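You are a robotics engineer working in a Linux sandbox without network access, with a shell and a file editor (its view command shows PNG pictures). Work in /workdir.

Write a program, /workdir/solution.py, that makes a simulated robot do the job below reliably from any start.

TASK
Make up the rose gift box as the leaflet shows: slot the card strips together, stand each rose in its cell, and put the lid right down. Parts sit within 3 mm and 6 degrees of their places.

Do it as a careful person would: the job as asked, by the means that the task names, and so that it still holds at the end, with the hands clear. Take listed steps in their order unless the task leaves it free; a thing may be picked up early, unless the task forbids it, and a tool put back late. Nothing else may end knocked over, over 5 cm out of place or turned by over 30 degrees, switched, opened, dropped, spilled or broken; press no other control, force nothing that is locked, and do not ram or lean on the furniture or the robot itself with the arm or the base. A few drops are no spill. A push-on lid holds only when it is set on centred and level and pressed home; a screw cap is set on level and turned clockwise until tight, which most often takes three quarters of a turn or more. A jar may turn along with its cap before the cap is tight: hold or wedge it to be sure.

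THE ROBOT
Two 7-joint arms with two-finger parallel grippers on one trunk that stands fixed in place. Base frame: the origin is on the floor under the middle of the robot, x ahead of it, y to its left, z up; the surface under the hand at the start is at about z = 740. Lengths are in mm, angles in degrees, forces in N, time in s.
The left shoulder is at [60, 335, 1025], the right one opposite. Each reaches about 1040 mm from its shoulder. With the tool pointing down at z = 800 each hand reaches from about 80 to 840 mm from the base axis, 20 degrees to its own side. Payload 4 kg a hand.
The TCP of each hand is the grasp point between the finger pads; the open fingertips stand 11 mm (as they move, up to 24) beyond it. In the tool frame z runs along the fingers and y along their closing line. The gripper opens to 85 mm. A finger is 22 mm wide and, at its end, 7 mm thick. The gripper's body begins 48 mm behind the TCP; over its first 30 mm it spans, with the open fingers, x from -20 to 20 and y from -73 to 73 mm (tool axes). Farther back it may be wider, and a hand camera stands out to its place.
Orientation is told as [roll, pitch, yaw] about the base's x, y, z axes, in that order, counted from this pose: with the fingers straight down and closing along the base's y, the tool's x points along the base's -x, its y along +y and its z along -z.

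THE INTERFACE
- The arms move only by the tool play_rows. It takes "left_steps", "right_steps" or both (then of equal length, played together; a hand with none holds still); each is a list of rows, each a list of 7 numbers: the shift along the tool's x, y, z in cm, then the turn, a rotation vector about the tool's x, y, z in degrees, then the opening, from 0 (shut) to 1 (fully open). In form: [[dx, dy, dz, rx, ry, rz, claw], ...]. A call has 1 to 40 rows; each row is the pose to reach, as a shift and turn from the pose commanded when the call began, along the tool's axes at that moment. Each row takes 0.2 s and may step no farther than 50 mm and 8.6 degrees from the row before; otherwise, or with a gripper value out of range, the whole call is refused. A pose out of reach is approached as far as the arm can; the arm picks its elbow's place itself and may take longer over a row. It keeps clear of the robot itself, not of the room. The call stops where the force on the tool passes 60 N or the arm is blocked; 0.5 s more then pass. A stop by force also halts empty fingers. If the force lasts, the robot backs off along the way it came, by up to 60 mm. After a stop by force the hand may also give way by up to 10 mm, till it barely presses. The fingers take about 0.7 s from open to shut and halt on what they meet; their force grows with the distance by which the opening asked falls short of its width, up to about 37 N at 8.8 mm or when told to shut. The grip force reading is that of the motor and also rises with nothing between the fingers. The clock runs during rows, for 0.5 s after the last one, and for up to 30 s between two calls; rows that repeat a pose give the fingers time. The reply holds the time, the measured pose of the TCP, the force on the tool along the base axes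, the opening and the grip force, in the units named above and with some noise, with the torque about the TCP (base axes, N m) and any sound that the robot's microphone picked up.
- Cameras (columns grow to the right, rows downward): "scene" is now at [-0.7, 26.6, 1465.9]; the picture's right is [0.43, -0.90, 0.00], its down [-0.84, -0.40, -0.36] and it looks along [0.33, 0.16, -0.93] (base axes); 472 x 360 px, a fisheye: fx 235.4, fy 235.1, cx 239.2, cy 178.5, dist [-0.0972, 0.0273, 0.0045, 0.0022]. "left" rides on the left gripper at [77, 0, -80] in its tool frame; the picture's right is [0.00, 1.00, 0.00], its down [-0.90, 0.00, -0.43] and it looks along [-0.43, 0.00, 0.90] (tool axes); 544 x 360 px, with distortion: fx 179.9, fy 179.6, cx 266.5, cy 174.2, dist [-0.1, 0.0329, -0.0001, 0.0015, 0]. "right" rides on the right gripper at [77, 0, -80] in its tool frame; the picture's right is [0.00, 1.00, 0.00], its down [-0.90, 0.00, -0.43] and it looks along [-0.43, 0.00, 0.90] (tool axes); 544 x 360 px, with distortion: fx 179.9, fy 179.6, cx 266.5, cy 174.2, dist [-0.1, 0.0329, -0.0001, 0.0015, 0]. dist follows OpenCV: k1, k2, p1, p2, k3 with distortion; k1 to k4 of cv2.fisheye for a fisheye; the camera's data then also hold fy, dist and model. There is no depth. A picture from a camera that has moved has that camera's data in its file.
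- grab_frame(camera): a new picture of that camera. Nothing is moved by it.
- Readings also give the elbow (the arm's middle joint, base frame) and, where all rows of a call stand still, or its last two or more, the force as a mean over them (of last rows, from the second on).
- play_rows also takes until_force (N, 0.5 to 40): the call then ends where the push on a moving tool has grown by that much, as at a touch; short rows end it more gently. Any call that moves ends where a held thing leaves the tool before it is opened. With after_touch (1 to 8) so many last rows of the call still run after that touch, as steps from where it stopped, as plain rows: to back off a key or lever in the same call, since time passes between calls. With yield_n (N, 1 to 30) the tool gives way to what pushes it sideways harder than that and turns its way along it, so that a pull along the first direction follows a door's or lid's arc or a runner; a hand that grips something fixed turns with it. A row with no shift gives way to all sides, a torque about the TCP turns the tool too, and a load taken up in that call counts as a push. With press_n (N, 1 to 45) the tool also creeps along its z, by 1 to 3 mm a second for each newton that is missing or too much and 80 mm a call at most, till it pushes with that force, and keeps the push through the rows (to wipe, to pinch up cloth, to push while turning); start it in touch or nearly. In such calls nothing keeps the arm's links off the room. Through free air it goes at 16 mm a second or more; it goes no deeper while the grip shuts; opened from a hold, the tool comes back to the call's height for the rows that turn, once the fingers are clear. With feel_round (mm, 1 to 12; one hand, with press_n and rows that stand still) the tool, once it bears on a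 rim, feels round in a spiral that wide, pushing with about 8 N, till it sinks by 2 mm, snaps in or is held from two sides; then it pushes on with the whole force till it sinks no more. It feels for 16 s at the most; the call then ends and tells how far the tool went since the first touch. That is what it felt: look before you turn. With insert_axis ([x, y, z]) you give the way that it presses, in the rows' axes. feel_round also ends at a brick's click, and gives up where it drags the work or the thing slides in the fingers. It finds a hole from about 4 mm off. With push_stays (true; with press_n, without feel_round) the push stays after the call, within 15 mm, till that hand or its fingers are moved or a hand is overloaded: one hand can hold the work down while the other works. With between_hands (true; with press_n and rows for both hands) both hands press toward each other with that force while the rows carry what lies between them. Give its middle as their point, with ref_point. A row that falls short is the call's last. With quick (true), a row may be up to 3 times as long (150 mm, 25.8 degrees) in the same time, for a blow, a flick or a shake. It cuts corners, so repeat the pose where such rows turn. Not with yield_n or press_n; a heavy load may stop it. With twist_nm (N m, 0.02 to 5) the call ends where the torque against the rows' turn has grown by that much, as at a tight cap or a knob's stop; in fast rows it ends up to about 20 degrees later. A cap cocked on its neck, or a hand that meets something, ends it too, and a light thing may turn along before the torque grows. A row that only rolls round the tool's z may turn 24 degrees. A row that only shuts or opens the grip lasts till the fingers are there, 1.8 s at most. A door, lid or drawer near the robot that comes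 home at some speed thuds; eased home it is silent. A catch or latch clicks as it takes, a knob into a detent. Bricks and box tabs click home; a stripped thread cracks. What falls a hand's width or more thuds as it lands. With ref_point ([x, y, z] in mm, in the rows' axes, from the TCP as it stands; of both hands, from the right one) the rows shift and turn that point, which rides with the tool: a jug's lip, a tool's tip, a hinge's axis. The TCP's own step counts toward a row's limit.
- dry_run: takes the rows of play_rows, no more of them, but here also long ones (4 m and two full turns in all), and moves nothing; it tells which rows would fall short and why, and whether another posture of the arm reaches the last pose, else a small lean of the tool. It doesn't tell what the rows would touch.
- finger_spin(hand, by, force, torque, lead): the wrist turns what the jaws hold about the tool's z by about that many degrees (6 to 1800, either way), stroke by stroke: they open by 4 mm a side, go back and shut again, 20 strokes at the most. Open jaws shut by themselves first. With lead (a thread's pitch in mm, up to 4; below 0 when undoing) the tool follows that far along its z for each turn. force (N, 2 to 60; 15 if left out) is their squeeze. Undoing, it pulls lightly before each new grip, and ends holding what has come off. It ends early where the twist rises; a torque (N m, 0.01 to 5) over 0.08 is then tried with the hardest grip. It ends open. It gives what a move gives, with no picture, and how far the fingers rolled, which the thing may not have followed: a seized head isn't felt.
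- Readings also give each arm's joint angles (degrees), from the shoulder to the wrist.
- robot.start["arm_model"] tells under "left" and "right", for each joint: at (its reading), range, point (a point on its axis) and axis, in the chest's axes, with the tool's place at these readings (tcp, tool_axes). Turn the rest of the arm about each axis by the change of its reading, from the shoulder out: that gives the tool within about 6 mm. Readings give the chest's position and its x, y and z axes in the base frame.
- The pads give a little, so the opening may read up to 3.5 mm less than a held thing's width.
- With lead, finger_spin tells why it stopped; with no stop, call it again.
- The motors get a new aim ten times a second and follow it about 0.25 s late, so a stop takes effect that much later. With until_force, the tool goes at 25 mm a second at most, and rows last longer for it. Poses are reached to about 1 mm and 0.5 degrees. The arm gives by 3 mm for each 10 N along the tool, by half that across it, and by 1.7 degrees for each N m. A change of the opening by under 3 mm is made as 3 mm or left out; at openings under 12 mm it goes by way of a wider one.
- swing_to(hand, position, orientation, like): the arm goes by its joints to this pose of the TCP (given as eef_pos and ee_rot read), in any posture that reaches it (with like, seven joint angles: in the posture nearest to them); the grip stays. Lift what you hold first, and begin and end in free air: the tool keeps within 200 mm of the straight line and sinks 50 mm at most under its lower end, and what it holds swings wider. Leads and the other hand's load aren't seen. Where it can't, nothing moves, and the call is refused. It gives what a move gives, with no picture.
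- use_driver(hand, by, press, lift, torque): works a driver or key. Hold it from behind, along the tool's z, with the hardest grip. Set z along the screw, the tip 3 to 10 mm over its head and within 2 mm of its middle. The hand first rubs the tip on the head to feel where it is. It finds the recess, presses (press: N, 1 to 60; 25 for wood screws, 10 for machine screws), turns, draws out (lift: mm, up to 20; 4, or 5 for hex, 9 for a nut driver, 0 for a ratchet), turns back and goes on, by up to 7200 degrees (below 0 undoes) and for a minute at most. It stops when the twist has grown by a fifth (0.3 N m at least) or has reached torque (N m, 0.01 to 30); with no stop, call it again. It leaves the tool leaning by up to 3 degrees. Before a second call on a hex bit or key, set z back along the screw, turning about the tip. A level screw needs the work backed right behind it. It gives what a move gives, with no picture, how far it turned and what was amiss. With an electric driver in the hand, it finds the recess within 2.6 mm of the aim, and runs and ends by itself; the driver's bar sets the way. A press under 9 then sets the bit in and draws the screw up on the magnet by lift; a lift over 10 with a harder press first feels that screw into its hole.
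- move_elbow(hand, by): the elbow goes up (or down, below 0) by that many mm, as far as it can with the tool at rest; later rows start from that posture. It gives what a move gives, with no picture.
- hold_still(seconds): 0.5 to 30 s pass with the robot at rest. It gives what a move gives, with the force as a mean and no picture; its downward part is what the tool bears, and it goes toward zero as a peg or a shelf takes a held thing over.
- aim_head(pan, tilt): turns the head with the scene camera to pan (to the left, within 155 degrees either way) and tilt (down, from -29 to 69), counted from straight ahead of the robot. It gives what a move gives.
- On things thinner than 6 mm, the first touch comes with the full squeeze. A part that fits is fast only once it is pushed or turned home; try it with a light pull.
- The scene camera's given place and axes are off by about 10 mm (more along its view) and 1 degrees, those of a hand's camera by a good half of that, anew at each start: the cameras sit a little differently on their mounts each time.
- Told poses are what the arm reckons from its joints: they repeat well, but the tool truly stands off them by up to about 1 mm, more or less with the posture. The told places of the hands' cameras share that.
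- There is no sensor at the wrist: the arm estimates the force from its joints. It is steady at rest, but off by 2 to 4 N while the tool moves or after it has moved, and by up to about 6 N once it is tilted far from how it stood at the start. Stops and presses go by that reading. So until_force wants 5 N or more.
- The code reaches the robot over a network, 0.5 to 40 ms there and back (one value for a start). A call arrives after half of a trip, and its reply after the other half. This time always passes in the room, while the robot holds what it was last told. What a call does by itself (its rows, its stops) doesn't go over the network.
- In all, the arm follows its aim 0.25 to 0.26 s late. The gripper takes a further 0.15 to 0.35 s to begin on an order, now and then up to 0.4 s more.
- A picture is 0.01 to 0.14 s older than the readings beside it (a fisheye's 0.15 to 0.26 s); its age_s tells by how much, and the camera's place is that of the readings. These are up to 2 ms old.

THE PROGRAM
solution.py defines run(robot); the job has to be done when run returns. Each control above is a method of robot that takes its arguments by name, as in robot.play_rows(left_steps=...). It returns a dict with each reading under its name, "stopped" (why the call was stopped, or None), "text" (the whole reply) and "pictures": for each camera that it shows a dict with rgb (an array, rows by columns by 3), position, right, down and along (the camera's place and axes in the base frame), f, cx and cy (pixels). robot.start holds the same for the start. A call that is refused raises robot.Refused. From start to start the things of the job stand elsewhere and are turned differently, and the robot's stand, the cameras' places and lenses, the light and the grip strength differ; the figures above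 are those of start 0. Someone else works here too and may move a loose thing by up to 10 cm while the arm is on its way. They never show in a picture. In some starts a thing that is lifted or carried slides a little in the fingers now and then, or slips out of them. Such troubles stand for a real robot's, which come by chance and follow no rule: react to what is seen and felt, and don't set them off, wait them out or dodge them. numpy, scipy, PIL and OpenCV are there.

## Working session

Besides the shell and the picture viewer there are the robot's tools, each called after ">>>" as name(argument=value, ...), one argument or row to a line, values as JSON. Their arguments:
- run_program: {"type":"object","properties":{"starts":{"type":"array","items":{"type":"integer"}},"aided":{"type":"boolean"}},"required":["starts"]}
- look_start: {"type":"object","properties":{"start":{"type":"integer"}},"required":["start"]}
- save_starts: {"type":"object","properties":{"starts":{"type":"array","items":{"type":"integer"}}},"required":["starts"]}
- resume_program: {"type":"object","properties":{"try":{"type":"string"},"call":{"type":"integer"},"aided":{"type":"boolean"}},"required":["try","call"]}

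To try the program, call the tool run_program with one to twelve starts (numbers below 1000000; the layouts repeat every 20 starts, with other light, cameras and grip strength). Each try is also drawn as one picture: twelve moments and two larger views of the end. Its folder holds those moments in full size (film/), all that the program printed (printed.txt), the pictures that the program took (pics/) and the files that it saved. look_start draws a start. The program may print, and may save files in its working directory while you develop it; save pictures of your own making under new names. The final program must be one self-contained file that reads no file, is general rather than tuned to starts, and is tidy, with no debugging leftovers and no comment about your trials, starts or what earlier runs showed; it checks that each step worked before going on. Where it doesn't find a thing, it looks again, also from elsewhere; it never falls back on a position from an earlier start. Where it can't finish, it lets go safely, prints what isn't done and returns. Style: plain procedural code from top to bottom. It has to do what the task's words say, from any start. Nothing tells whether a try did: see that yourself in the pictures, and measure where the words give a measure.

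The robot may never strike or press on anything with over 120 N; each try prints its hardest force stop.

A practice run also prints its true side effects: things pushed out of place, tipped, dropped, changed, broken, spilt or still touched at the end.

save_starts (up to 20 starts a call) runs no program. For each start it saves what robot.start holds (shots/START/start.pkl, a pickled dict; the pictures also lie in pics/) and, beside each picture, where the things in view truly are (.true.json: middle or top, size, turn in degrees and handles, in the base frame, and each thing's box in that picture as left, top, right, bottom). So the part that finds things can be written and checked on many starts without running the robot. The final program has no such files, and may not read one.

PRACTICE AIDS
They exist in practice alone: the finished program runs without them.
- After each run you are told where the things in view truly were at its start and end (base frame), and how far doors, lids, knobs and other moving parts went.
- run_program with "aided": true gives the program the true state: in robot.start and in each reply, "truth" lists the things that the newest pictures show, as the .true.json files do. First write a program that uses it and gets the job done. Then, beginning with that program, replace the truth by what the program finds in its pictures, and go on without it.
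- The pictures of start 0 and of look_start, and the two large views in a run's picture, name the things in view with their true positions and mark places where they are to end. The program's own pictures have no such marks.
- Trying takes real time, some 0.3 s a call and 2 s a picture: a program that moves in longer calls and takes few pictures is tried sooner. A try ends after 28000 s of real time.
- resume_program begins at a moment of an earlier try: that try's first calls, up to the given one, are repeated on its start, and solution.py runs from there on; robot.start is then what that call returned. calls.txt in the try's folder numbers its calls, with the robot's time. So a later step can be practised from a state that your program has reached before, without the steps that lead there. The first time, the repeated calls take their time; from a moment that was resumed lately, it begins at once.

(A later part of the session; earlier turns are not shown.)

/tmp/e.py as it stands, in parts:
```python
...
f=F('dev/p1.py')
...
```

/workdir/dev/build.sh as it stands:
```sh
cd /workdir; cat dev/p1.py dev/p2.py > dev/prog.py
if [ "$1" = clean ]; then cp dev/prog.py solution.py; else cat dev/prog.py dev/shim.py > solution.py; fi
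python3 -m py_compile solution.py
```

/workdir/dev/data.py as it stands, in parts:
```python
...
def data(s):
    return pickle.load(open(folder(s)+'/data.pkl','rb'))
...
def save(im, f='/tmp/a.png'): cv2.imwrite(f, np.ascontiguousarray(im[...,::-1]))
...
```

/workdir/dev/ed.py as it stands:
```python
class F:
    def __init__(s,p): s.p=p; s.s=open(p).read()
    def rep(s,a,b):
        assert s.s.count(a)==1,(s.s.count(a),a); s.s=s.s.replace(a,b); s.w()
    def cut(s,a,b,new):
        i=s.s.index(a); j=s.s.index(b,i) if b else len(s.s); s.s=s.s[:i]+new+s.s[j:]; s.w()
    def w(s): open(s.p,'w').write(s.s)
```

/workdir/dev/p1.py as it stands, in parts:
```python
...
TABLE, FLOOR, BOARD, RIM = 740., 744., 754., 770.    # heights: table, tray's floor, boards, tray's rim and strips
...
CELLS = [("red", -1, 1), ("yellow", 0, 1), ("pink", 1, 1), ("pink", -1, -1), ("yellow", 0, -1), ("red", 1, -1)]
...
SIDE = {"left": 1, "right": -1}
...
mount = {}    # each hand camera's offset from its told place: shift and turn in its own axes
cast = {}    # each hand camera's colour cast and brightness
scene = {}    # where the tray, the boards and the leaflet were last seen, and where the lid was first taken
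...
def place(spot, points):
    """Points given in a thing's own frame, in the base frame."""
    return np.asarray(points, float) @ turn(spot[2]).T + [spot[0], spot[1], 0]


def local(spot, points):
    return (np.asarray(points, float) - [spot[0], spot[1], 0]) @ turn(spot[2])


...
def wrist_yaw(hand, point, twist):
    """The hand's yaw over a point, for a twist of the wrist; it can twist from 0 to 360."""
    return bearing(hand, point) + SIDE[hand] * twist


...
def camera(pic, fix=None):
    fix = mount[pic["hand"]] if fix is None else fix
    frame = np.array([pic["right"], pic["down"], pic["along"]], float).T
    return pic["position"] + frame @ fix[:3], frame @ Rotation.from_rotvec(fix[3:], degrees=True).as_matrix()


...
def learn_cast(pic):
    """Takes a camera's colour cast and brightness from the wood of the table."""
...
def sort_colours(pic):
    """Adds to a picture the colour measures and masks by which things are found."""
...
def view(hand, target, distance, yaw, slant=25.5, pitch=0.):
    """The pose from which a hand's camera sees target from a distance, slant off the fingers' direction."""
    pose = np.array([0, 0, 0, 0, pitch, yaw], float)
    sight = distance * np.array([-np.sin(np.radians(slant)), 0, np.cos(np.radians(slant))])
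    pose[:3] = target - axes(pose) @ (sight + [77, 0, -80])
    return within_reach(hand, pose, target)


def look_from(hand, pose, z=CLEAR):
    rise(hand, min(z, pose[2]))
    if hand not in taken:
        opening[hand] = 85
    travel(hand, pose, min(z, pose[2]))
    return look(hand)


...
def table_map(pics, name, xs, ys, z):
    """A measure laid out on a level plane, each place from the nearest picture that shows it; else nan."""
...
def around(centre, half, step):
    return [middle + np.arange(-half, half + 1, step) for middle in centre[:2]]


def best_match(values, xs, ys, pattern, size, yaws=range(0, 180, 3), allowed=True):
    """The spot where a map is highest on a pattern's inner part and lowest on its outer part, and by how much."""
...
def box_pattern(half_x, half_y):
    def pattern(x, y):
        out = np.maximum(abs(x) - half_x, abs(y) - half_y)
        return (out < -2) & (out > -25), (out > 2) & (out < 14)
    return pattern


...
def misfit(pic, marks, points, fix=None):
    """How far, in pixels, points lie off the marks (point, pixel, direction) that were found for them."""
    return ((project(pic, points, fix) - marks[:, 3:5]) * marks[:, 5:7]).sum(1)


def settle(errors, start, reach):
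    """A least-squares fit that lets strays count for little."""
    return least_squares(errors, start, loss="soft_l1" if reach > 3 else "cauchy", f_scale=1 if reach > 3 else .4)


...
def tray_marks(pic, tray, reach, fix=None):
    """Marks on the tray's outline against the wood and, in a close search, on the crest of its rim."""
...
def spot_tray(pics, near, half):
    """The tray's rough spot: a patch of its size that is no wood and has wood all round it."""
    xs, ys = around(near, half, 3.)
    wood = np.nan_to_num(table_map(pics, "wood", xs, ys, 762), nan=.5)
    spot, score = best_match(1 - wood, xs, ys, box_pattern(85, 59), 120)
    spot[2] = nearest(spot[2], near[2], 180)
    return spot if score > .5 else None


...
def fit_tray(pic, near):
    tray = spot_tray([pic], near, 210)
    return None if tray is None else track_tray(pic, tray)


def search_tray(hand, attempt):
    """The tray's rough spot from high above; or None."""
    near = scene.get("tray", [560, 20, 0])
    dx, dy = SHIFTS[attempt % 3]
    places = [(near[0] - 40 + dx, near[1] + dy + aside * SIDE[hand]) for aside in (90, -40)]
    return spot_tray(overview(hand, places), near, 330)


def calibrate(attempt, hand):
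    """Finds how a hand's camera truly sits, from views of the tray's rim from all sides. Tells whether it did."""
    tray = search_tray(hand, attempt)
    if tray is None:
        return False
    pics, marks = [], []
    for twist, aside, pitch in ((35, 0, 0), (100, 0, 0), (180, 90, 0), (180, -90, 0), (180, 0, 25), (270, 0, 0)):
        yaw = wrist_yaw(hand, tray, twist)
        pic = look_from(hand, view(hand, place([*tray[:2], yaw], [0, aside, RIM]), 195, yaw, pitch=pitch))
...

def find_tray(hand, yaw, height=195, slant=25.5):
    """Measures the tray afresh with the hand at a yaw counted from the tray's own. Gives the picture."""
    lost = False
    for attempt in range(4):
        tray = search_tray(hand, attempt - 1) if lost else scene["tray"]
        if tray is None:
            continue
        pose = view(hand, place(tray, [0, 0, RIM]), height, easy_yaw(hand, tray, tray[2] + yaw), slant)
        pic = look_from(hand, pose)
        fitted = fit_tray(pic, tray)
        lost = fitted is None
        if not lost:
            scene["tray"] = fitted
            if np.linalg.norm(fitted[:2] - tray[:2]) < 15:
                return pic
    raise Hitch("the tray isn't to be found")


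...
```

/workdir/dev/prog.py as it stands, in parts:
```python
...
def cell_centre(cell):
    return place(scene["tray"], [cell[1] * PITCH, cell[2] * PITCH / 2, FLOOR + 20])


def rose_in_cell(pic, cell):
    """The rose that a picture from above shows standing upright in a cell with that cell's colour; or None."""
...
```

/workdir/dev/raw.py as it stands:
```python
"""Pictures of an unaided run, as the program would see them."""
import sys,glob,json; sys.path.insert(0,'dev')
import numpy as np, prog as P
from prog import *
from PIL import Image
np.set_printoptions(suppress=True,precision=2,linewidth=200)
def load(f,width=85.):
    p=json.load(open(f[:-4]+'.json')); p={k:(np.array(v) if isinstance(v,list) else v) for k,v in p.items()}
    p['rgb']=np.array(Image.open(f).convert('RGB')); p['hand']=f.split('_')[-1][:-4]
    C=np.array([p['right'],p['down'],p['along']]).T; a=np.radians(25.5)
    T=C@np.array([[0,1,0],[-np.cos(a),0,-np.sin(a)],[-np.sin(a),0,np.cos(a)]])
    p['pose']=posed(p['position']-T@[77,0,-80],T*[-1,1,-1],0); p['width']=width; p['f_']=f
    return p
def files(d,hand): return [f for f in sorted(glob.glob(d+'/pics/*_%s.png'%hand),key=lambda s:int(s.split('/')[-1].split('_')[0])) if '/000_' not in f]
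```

View /tmp/m.png

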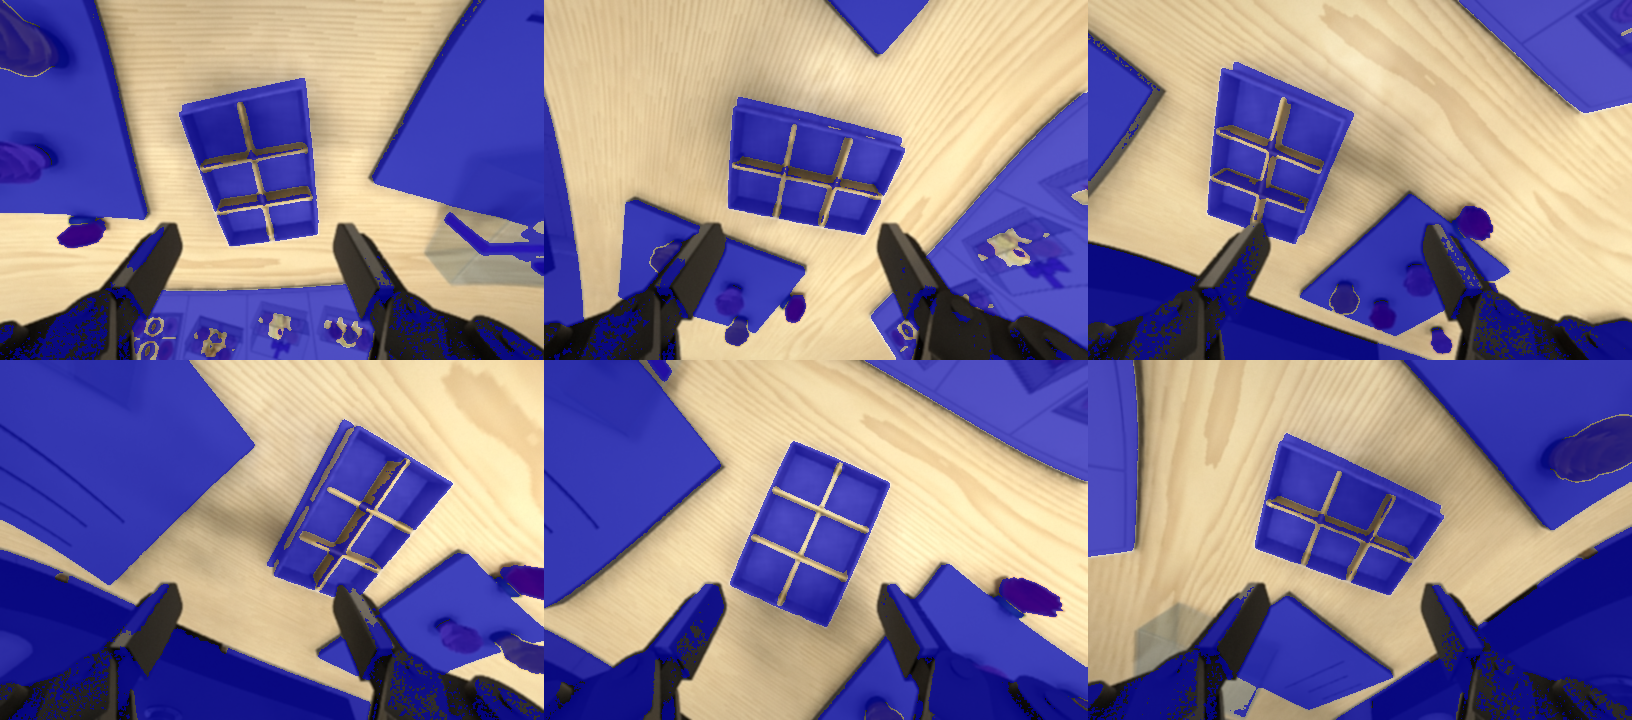

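```bash
cd /workdir && cat > /tmp/a.py <<'E'
import sys; sys.path.insert(0,'dev')
from raw import *
fs=files('runs/029_start148','right'); h='right'; P.mount[h]=np.zeros(6)
pics=[load(f) for f in fs[:8]]; learn_cast(pics[0]); pics=[sort_colours(p) for p in pics]
t=np.array([555,11,-168.]); T=[]
for p in pics[2:]:
    xs,ys=around(t,150,1.); w=np.nan_to_num(table_map([p],'wood',xs,ys,762),nan=.5)
    im=np.dstack([w*255]*3).astype(np.uint8)
    c=place(t,np.array([[85,59,0],[85,-59,0],[-85,-59,0],[-85,59,0]]))
    cv2.polylines(im,[np.c_[c[:,1]-ys[0],c[:,0]-xs[0]].astype(np.int32)],True,(255,0,0))
    T.append(im)
Image.fromarray(np.vstack([np.hstack(T[i:i+3]) for i in (0,3)])).save('/tmp/m.png')
ps=pics[2:]; x=np.r_[np.zeros(6),t]
for r in (20,14,10,7,5,4,2.5,2):
    marks=[tray_marks(p,x[6:],r,x[:6]) for p in ps]
    def errors(x): return np.concatenate([misfit(p,f,place(x[6:],f[:,:3]),x[:6]) for p,f in zip(ps,marks)]+[x[:6]/[25,25,40,3,3,3]])
    x=settle(errors,x,r).x
print(x,[(int((abs(misfit(p,f,place(x[6:],f[:,:3]),x[:6]))<.8).sum()),len(f)) for p,f in zip(ps,marks)])
import pickle,re
M=[]
for d in sorted(glob.glob('runs/02[0-7]_start*')):
    try: D=pickle.load(open(d+'/data.pkl','rb'))
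    except: continue
    for hh in SIDE:
        m=[p['mount'] for p in D if p['hand']==hh]
        if m and m[-1].any(): M.append(m[-1])
M=np.array(M); print(len(M),M.std(0),M.min(0),M.max(0))
E
python3 /tmp/a.py
```

```text
[   6.22   -1.3    17.86    0.61   -0.06   -0.01  554.83   10.56 -168.44] [(124, 126), (120, 120), (123, 123), (117, 126), (126, 133), (127, 127)]
77 [3.83 3.34 7.65 0.3  0.31 0.35] [ -4.05  -9.18 -21.68  -0.65  -0.6   -0.63] [11.78  7.76 14.43  0.62  0.64  1.09]
```

View /tmp/m.png

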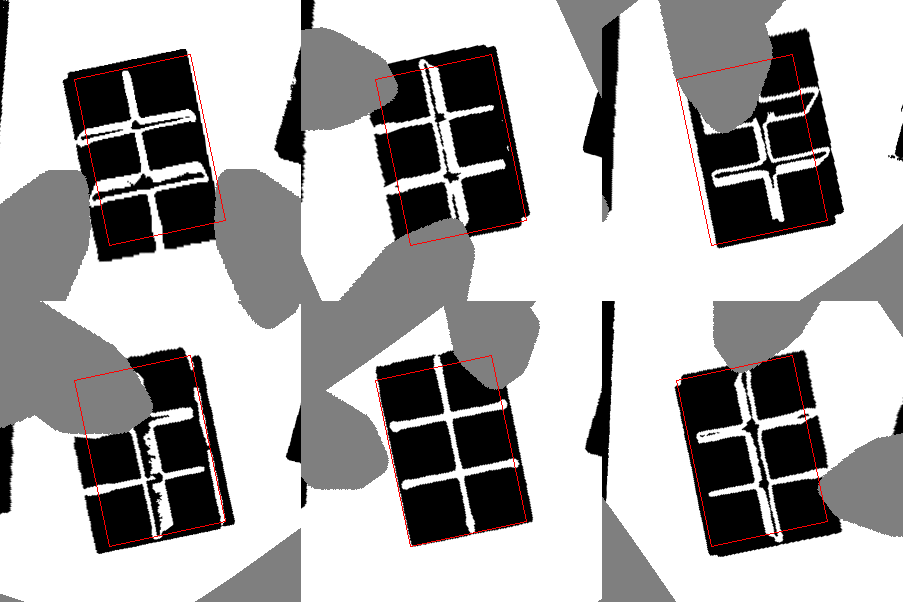

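```bash
cd /workdir && python3 - <<'E'
import sys; sys.path.insert(0,'dev')
from ed import F
f=F('dev/p1.py')
f.rep('''    wood = np.nan_to_num(table_map(pics, "wood", xs, ys, 762), nan=.5)
    spot, score = best_match(1 - wood, xs, ys, box_pattern(85, 59), 120)
''','''    wood = np.nan_to_num(table_map(pics, "wood", xs, ys, 762), nan=.5)
    wood = ndimage.grey_opening(wood, 5)    # the strips have much the same colour
    spot, score = best_match(1 - wood, xs, ys, box_pattern(85, 59), 120)
''')
f.cut('def calibrate(attempt, hand):','def find_tray(','''def fit_mount(pics, tray, ahead):
    """A camera's offset and the tray's spot, from a guess at how far ahead of its told place it sits; or None."""
    marks = []
    for pic in pics:
        guess = dict(pic, position=pic["position"] + ahead * np.array(pic["along"]))
        spot = spot_tray([guess], tray, 150)
        marks.append(tray_marks(guess, tray if spot is None or abs(spot[2] - tray[2]) > 15 else spot, 14))

    def errors(x):
        return np.concatenate([misfit(pic, found, place(x[6:], found[:, :3]), x[:6])
                               for pic, found in zip(pics, marks)] + [x[:6] / [25, 25, 40, 3, 3, 3]])

    x = settle(errors, np.r_[mount[pics[0]["hand"]], tray], 14).x
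    for reach in (10, 7, 5, 4, 2.5, 2):
        marks = [tray_marks(pic, x[6:], reach, x[:6]) for pic in pics]
        x = settle(errors, x, reach).x
    close = [(abs(misfit(pic, found, place(x[6:], found[:, :3]), x[:6])) < .8).sum() for pic, found in zip(pics, marks)]
    return x if sorted(close)[1] > 50 else None


def calibrate(attempt, hand):
    """Finds how a hand's camera truly sits, from views of the tray's rim from all sides. Tells whether it did."""
    tray = search_tray(hand, attempt)
    if tray is None:
        return False
    pics = []
    for twist, aside, pitch in ((35, 0, 0), (100, 0, 0), (180, 90, 0), (180, -90, 0), (180, 0, 25), (270, 0, 0)):
        yaw = wrist_yaw(hand, tray, twist)
        pics.append(look_from(hand, view(hand, place([*tray[:2], yaw], [0, aside, RIM]), 195, yaw, pitch=pitch)))
    for ahead in (0, 18, -18):
        fit = fit_mount(pics, tray, ahead)
        if fit is not None:
            mount[hand], scene["tray"] = fit[:6], fit[6:]
            return True
    return False


''')
E
sh dev/build.sh; cat > dev/k2.py <<'E'
"""Calibration replay with made-up camera offsets."""
import sys,glob,re,pickle,os; os.environ['OMP_NUM_THREADS']='1'; sys.path.insert(0,'dev')
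import numpy as np, importlib, cv2
cv2.setNumThreads(1)
P=importlib.import_module(sys.argv[1])
from multiprocessing import Pool
from scipy.spatial.transform import Rotation
np.set_printoptions(suppress=True,precision=1,linewidth=200)
def one(a):
    d,h,dz=a; D=pickle.load(open(d+'/data.pkl','rb')); L=open(d+'/log.txt').read()
    if '== calibrate 0 '+h not in L or '== calibrate 1 '+h in L: return
    seg=L.split('== calibrate 0 '+h)[1].split('==')[0]; idx=[int(i) for i in re.findall(r'pic (\d+) call',seg)]
    if len(idx)!=8: return
    old=[p for p in D if p['hand']==h][-1]['mount']
    g=np.random.default_rng(abs(hash((int(d.split('start')[1]),len(h),dz)))%99999)
    new=old.copy() if dz is None else np.r_[g.normal(0,6,2),dz,g.normal(0,.6,3)]
    it=iter(idx)
    def lf(*a):
        p=dict(D[next(it)]); P.cast[h]=p['cast']; o,f=P.camera(p,old)
        f2=f@Rotation.from_rotvec(new[3:],degrees=True).as_matrix().T
        p.update(position=o-f2@new[:3],right=f2[:,0],down=f2[:,1],along=f2[:,2]); return P.sort_colours(p)
    P.mount[h]=np.zeros(6); P.look_from=lf; P.scene.clear()
    if h=='right': P.scene['tray']=D[idx[0]]['scene']['tray']
    try: ok=P.calibrate(0,h)
    except Exception as e: return dz,d[9:]+h[0],'EXC '+repr(e),0
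    e=abs(P.mount[h]-new)
    return dz,d[9:]+h[0],ok,max(e[:3].max(),3*e[3:].max()) if ok else 0
DZ=(None,-30,-20,20,30)
R=[r for r in Pool(8).map(one,[(d,h,dz) for a in sys.argv[2:] for d in sorted(glob.glob('runs/%s_start*'%a)) for h in ('left','right') for dz in DZ],1) if r]
for dz in DZ:
    r=[x for x in R if x[0]==dz]; print(dz,len(r),'fails',[x[1]+('' if x[2] is False else x[2]) for x in r if x[2] is not True][:8],sum(x[2] is not True for x in r),'worst',np.sort([x[3] for x in r])[-3:])
E
nproc; time python3 dev/k2.py prog_028 022 027; time python3 dev/k2.py prog 022 027
```

```text
2
None 16 fails [] 0 worst [0. 0. 0.]
-30 16 fails [] 0 worst [0.2 0.2 0.3]
-20 16 fails [] 0 worst [0.1 0.2 0.3]
20 16 fails [] 0 worst [0.3 0.4 0.5]
30 16 fails ['start27l'] 1 worst [0.3 0.4 0.6]
None 16 fails [] 0 worst [0. 0. 0.]
-30 16 fails [] 0 worst [0.1 0.2 0.2]
-20 16 fails [] 0 worst [0.1 0.2 0.3]
20 16 fails [] 0 worst [0.3 0.3 0.5]
30 16 fails ['start24l'] 1 worst [0.2 0.3 0.4]
real	1m9.412s
user	2m6.189s
sys	0m3.898s

real	1m11.195s
user	2m10.410s
sys	0m3.534s
```

```bash
cd /workdir && sed -i 's/if len(idx)!=8: return/idx=idx[:8]/; s/Pool(8)/Pool(2)/' dev/k2.py && python3 dev/k2.py prog_028 022 027; python3 dev/k2.py prog 022 027
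```

```text
None 32 fails [] 0 worst [0. 0. 0.]
-30 32 fails ['start7r', 'start9r', 'start20r', 'start21r', 'start24r', 'start27r', 'start29r'] 7 worst [0.3 0.3 0.5]
-20 32 fails [] 0 worst [0.2 0.2 0.3]
20 32 fails ['start0r', 'start18r', 'start20r', 'start23r', 'start25r', 'start26r'] 6 worst [0.4 0.5 0.7]
30 32 fails ['start0r', 'start18r', 'start2r', 'start6r', 'start7r', 'start9r', 'start20r', 'start22r'] 16 worst [0.3 0.4 0.6]
None 32 fails [] 0 worst [0. 0. 0.]
-30 32 fails [] 0 worst [0.2 0.2 0.2]
-20 32 fails [] 0 worst [0.2 0.2 0.3]
20 32 fails [] 0 worst [0.3 0.5 0.9]
30 32 fails ['start24l'] 1 worst [0.4 0.5 0.9]
```

```bash
cd /workdir && python3 - <<'E'
import sys; sys.path.insert(0,'dev')
from ed import F
f=F('dev/p1.py')
f.rep('''        pics.append(look_from(hand, view(hand, place([*tray[:2], yaw], [0, aside, RIM]), 195, yaw, pitch=pitch)))
''','''        target = place([*tray[:2], yaw], [0, aside, RIM])
        pics.append(look_from(hand, view(hand, target, 195 + 20 * attempt, yaw, pitch=pitch)))
''')
E
sh dev/build.sh; cat >> dev/raw.py <<'E'
def calibrated(d,h,near):
    fs=files(d,h); P.mount[h]=np.zeros(6); pics=[load(f) for f in fs[:8]]; learn_cast(pics[0]); it=iter(pics)
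    P.look_from=lambda *a: sort_colours(next(it)); P.scene['tray']=np.array(near,float)
    return P.calibrate(0,h), fs[8:]
E
cat > /tmp/a.py <<'E'
import sys; sys.path.insert(0,'dev')
from raw import *
print(calibrated('runs/029_start148','right',[555,11,-168])[0],P.mount,P.scene)
ok,fs=calibrated('runs/029_start147','right',[608,109,101]); print(ok,P.mount,P.scene)
for f in fs:
    p=load(f)
    if abs(p['position'][2]-RIM-175*.97)<25 and np.linalg.norm(p['position'][:2]-P.scene['tray'][:2])<70:
        p=sort_colours(p); t=fit_tray(p,P.scene['tray'])
        if t is None: continue
        P.scene['tray']=t
        print(f[-14:],t,[(c[0][0],(local(t,r['centre'])-local(t,cell_centre(c)))[:2].round(1).tolist()) for c in CELLS if (r:=rose_in_cell(p,c))])
print([(c[0][0],cell_centre(c)[:2].round(1).tolist()) for c in CELLS])
E
python3 /tmp/a.py; cat dev/g.py
```

```text
True {'right': array([ 6.22, -1.3 , 17.86,  0.61, -0.06, -0.01])} {'tray': array([ 554.83,   10.56, -168.44])}
True {'right': array([-0.79,  0.46, -7.56,  0.07, -0.14,  0.07])} {'tray': array([608.49, 109.58, 101.23])}
/223_right.png [608.67 109.25 101.18] []
/271_right.png [608.22 109.22 101.22] [('r', [-0.3, 1.1])]
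/276_right.png [608.23 109.26 101.19] [('r', [-0.3, 1.2])]
/325_right.png [608.44 109.31 101.25] [('y', [-0.7, 0.0]), ('r', [-0.3, 1.1])]
/330_right.png [608.38 109.37 101.2 ] [('y', [-0.7, -0.1]), ('r', [-0.4, 1.1])]
/350_right.png [608.75 109.57 101.17] [('y', [-0.7, -0.0]), ('r', [-0.4, 1.0])]
/360_right.png [608.51 109.09 101.11] [('p', [0.0, -1.8]), ('y', [-0.8, -0.0]), ('r', [-0.3, 1.5])]
/366_right.png [608.24 109.3  101.23] [('p', [-0.1, -1.8]), ('y', [-0.8, -0.1]), ('r', [-0.3, 1.3])]
/413_right.png [608.47 109.3  101.18] [('p', [0.3, 0.9]), ('p', [-0.0, -1.8]), ('y', [-0.7, 0.0]), ('r', [-0.3, 1.2])]
/419_right.png [608.66 109.35 101.19] [('p', [0.4, 1.0]), ('p', [-0.2, -1.8]), ('y', [-0.8, 0.0]), ('r', [-0.2, 1.4])]
/438_right.png [608.63 109.67 101.15] [('p', [0.1, 1.0]), ('y', [-0.7, 0.2]), ('r', [-0.2, 1.1])]
/448_right.png [608.42 109.18 101.28] [('y', [0.3, -1.2]), ('p', [0.4, 0.8]), ('p', [-0.2, -1.8]), ('y', [-0.7, -0.0]), ('r', [-0.3, 1.3])]
/454_right.png [608.43 109.52 101.24] [('y', [0.3, -1.0]), ('p', [0.4, 1.0]), ('p', [-0.2, -1.7]), ('y', [-0.8, 0.1]), ('r', [-0.2, 1.3])]
/472_right.png [608.7  109.49 101.15] [('y', [0.4, -1.0]), ('p', [0.1, 1.0]), ('y', [-0.7, -0.0]), ('r', [-0.3, 1.1])]
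/483_right.png [608.42 109.21 101.18] [('r', [-0.9, -1.0]), ('y', [0.2, -1.1]), ('p', [0.4, 0.9]), ('p', [-0.2, -1.8]), ('y', [-0.8, -0.0]), ('r', [-0.3, 1.3])]
[('r', [592.8, 52.6]), ('y', [582.7, 104.1]), ('p', [572.5, 155.6]), ('p', [644.3, 62.8]), ('y', [634.2, 114.3]), ('r', [624.0, 165.8])]
import sys,re,glob; sys.path.insert(0,'dev')
from l1 import *
from multiprocessing import Pool
np.set_printoptions(suppress=True,precision=2,linewidth=200)
st=P.settle
def st2(*a):
    global R; R=st(*a); return R
P.settle=st2
def one(d):
    global R
    D=pickle.load(open(d+'/data.pkl','rb'))
    idx=[int(re.search(r'pic (\d+) call',l)[1]) for l in open(d+'/log.txt').read().split('== fill_cell')[1:] if 'pic ' in l]
    E=[];B=[]
    for i in idx:
        p=dict(D[i]); P.mount[p['hand']]=p['mount']; P.cast[p['hand']]=p['cast']; sort_colours(p); P.scene.update(p['scene'])
        tr=fit_tray(p,p['scene']['tray'])
        if tr is None or not any(t['name']=='gift tray' for t in p['truth']): continue
        P.scene['tray']=tr; tt=[t for t in p['truth'] if t['name']=='gift tray'][0]; T=tr[:2]-tt['centre'][:2]
        for c in CELLS:
            R=None; r=rose_in_cell(p,c); t=min([t for t in p['truth'] if t['name']=='rolled rose'],key=lambda t:np.linalg.norm(t['centre']-cell_centre(c)))
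            there=np.linalg.norm(t['centre']-cell_centre(c))<8 and t['tilt']<6
            if r is not None and there: E.append([*(r['centre'][:2]-t['centre'][:2]-T),R.x[2],np.median(abs(R.fun)),len(R.fun),'ryp'.index(c[0][0])])
            elif r is not None or there: B.append((d[5:],i,c,r is not None,t['centre'],t['tilt'],R and (R.x,np.median(abs(R.fun)))))
    return E,B
out=Pool(8).map(one,[d for a in sys.argv[1:] for d in sorted(glob.glob('runs/%s_start*'%a))])
E=np.array([e for o in out for e in o[0]]); B=[b for o in out for b in o[1]]
for k in range(3):
    e=E[E[:,5]==k][:,:5]; print('ryp'[k],len(e),'mean',e.mean(0),'sd',e.std(0),'min',e.min(0),'max',e.max(0))
print(len(B)); [print(*b) for b in B[:12]]
```

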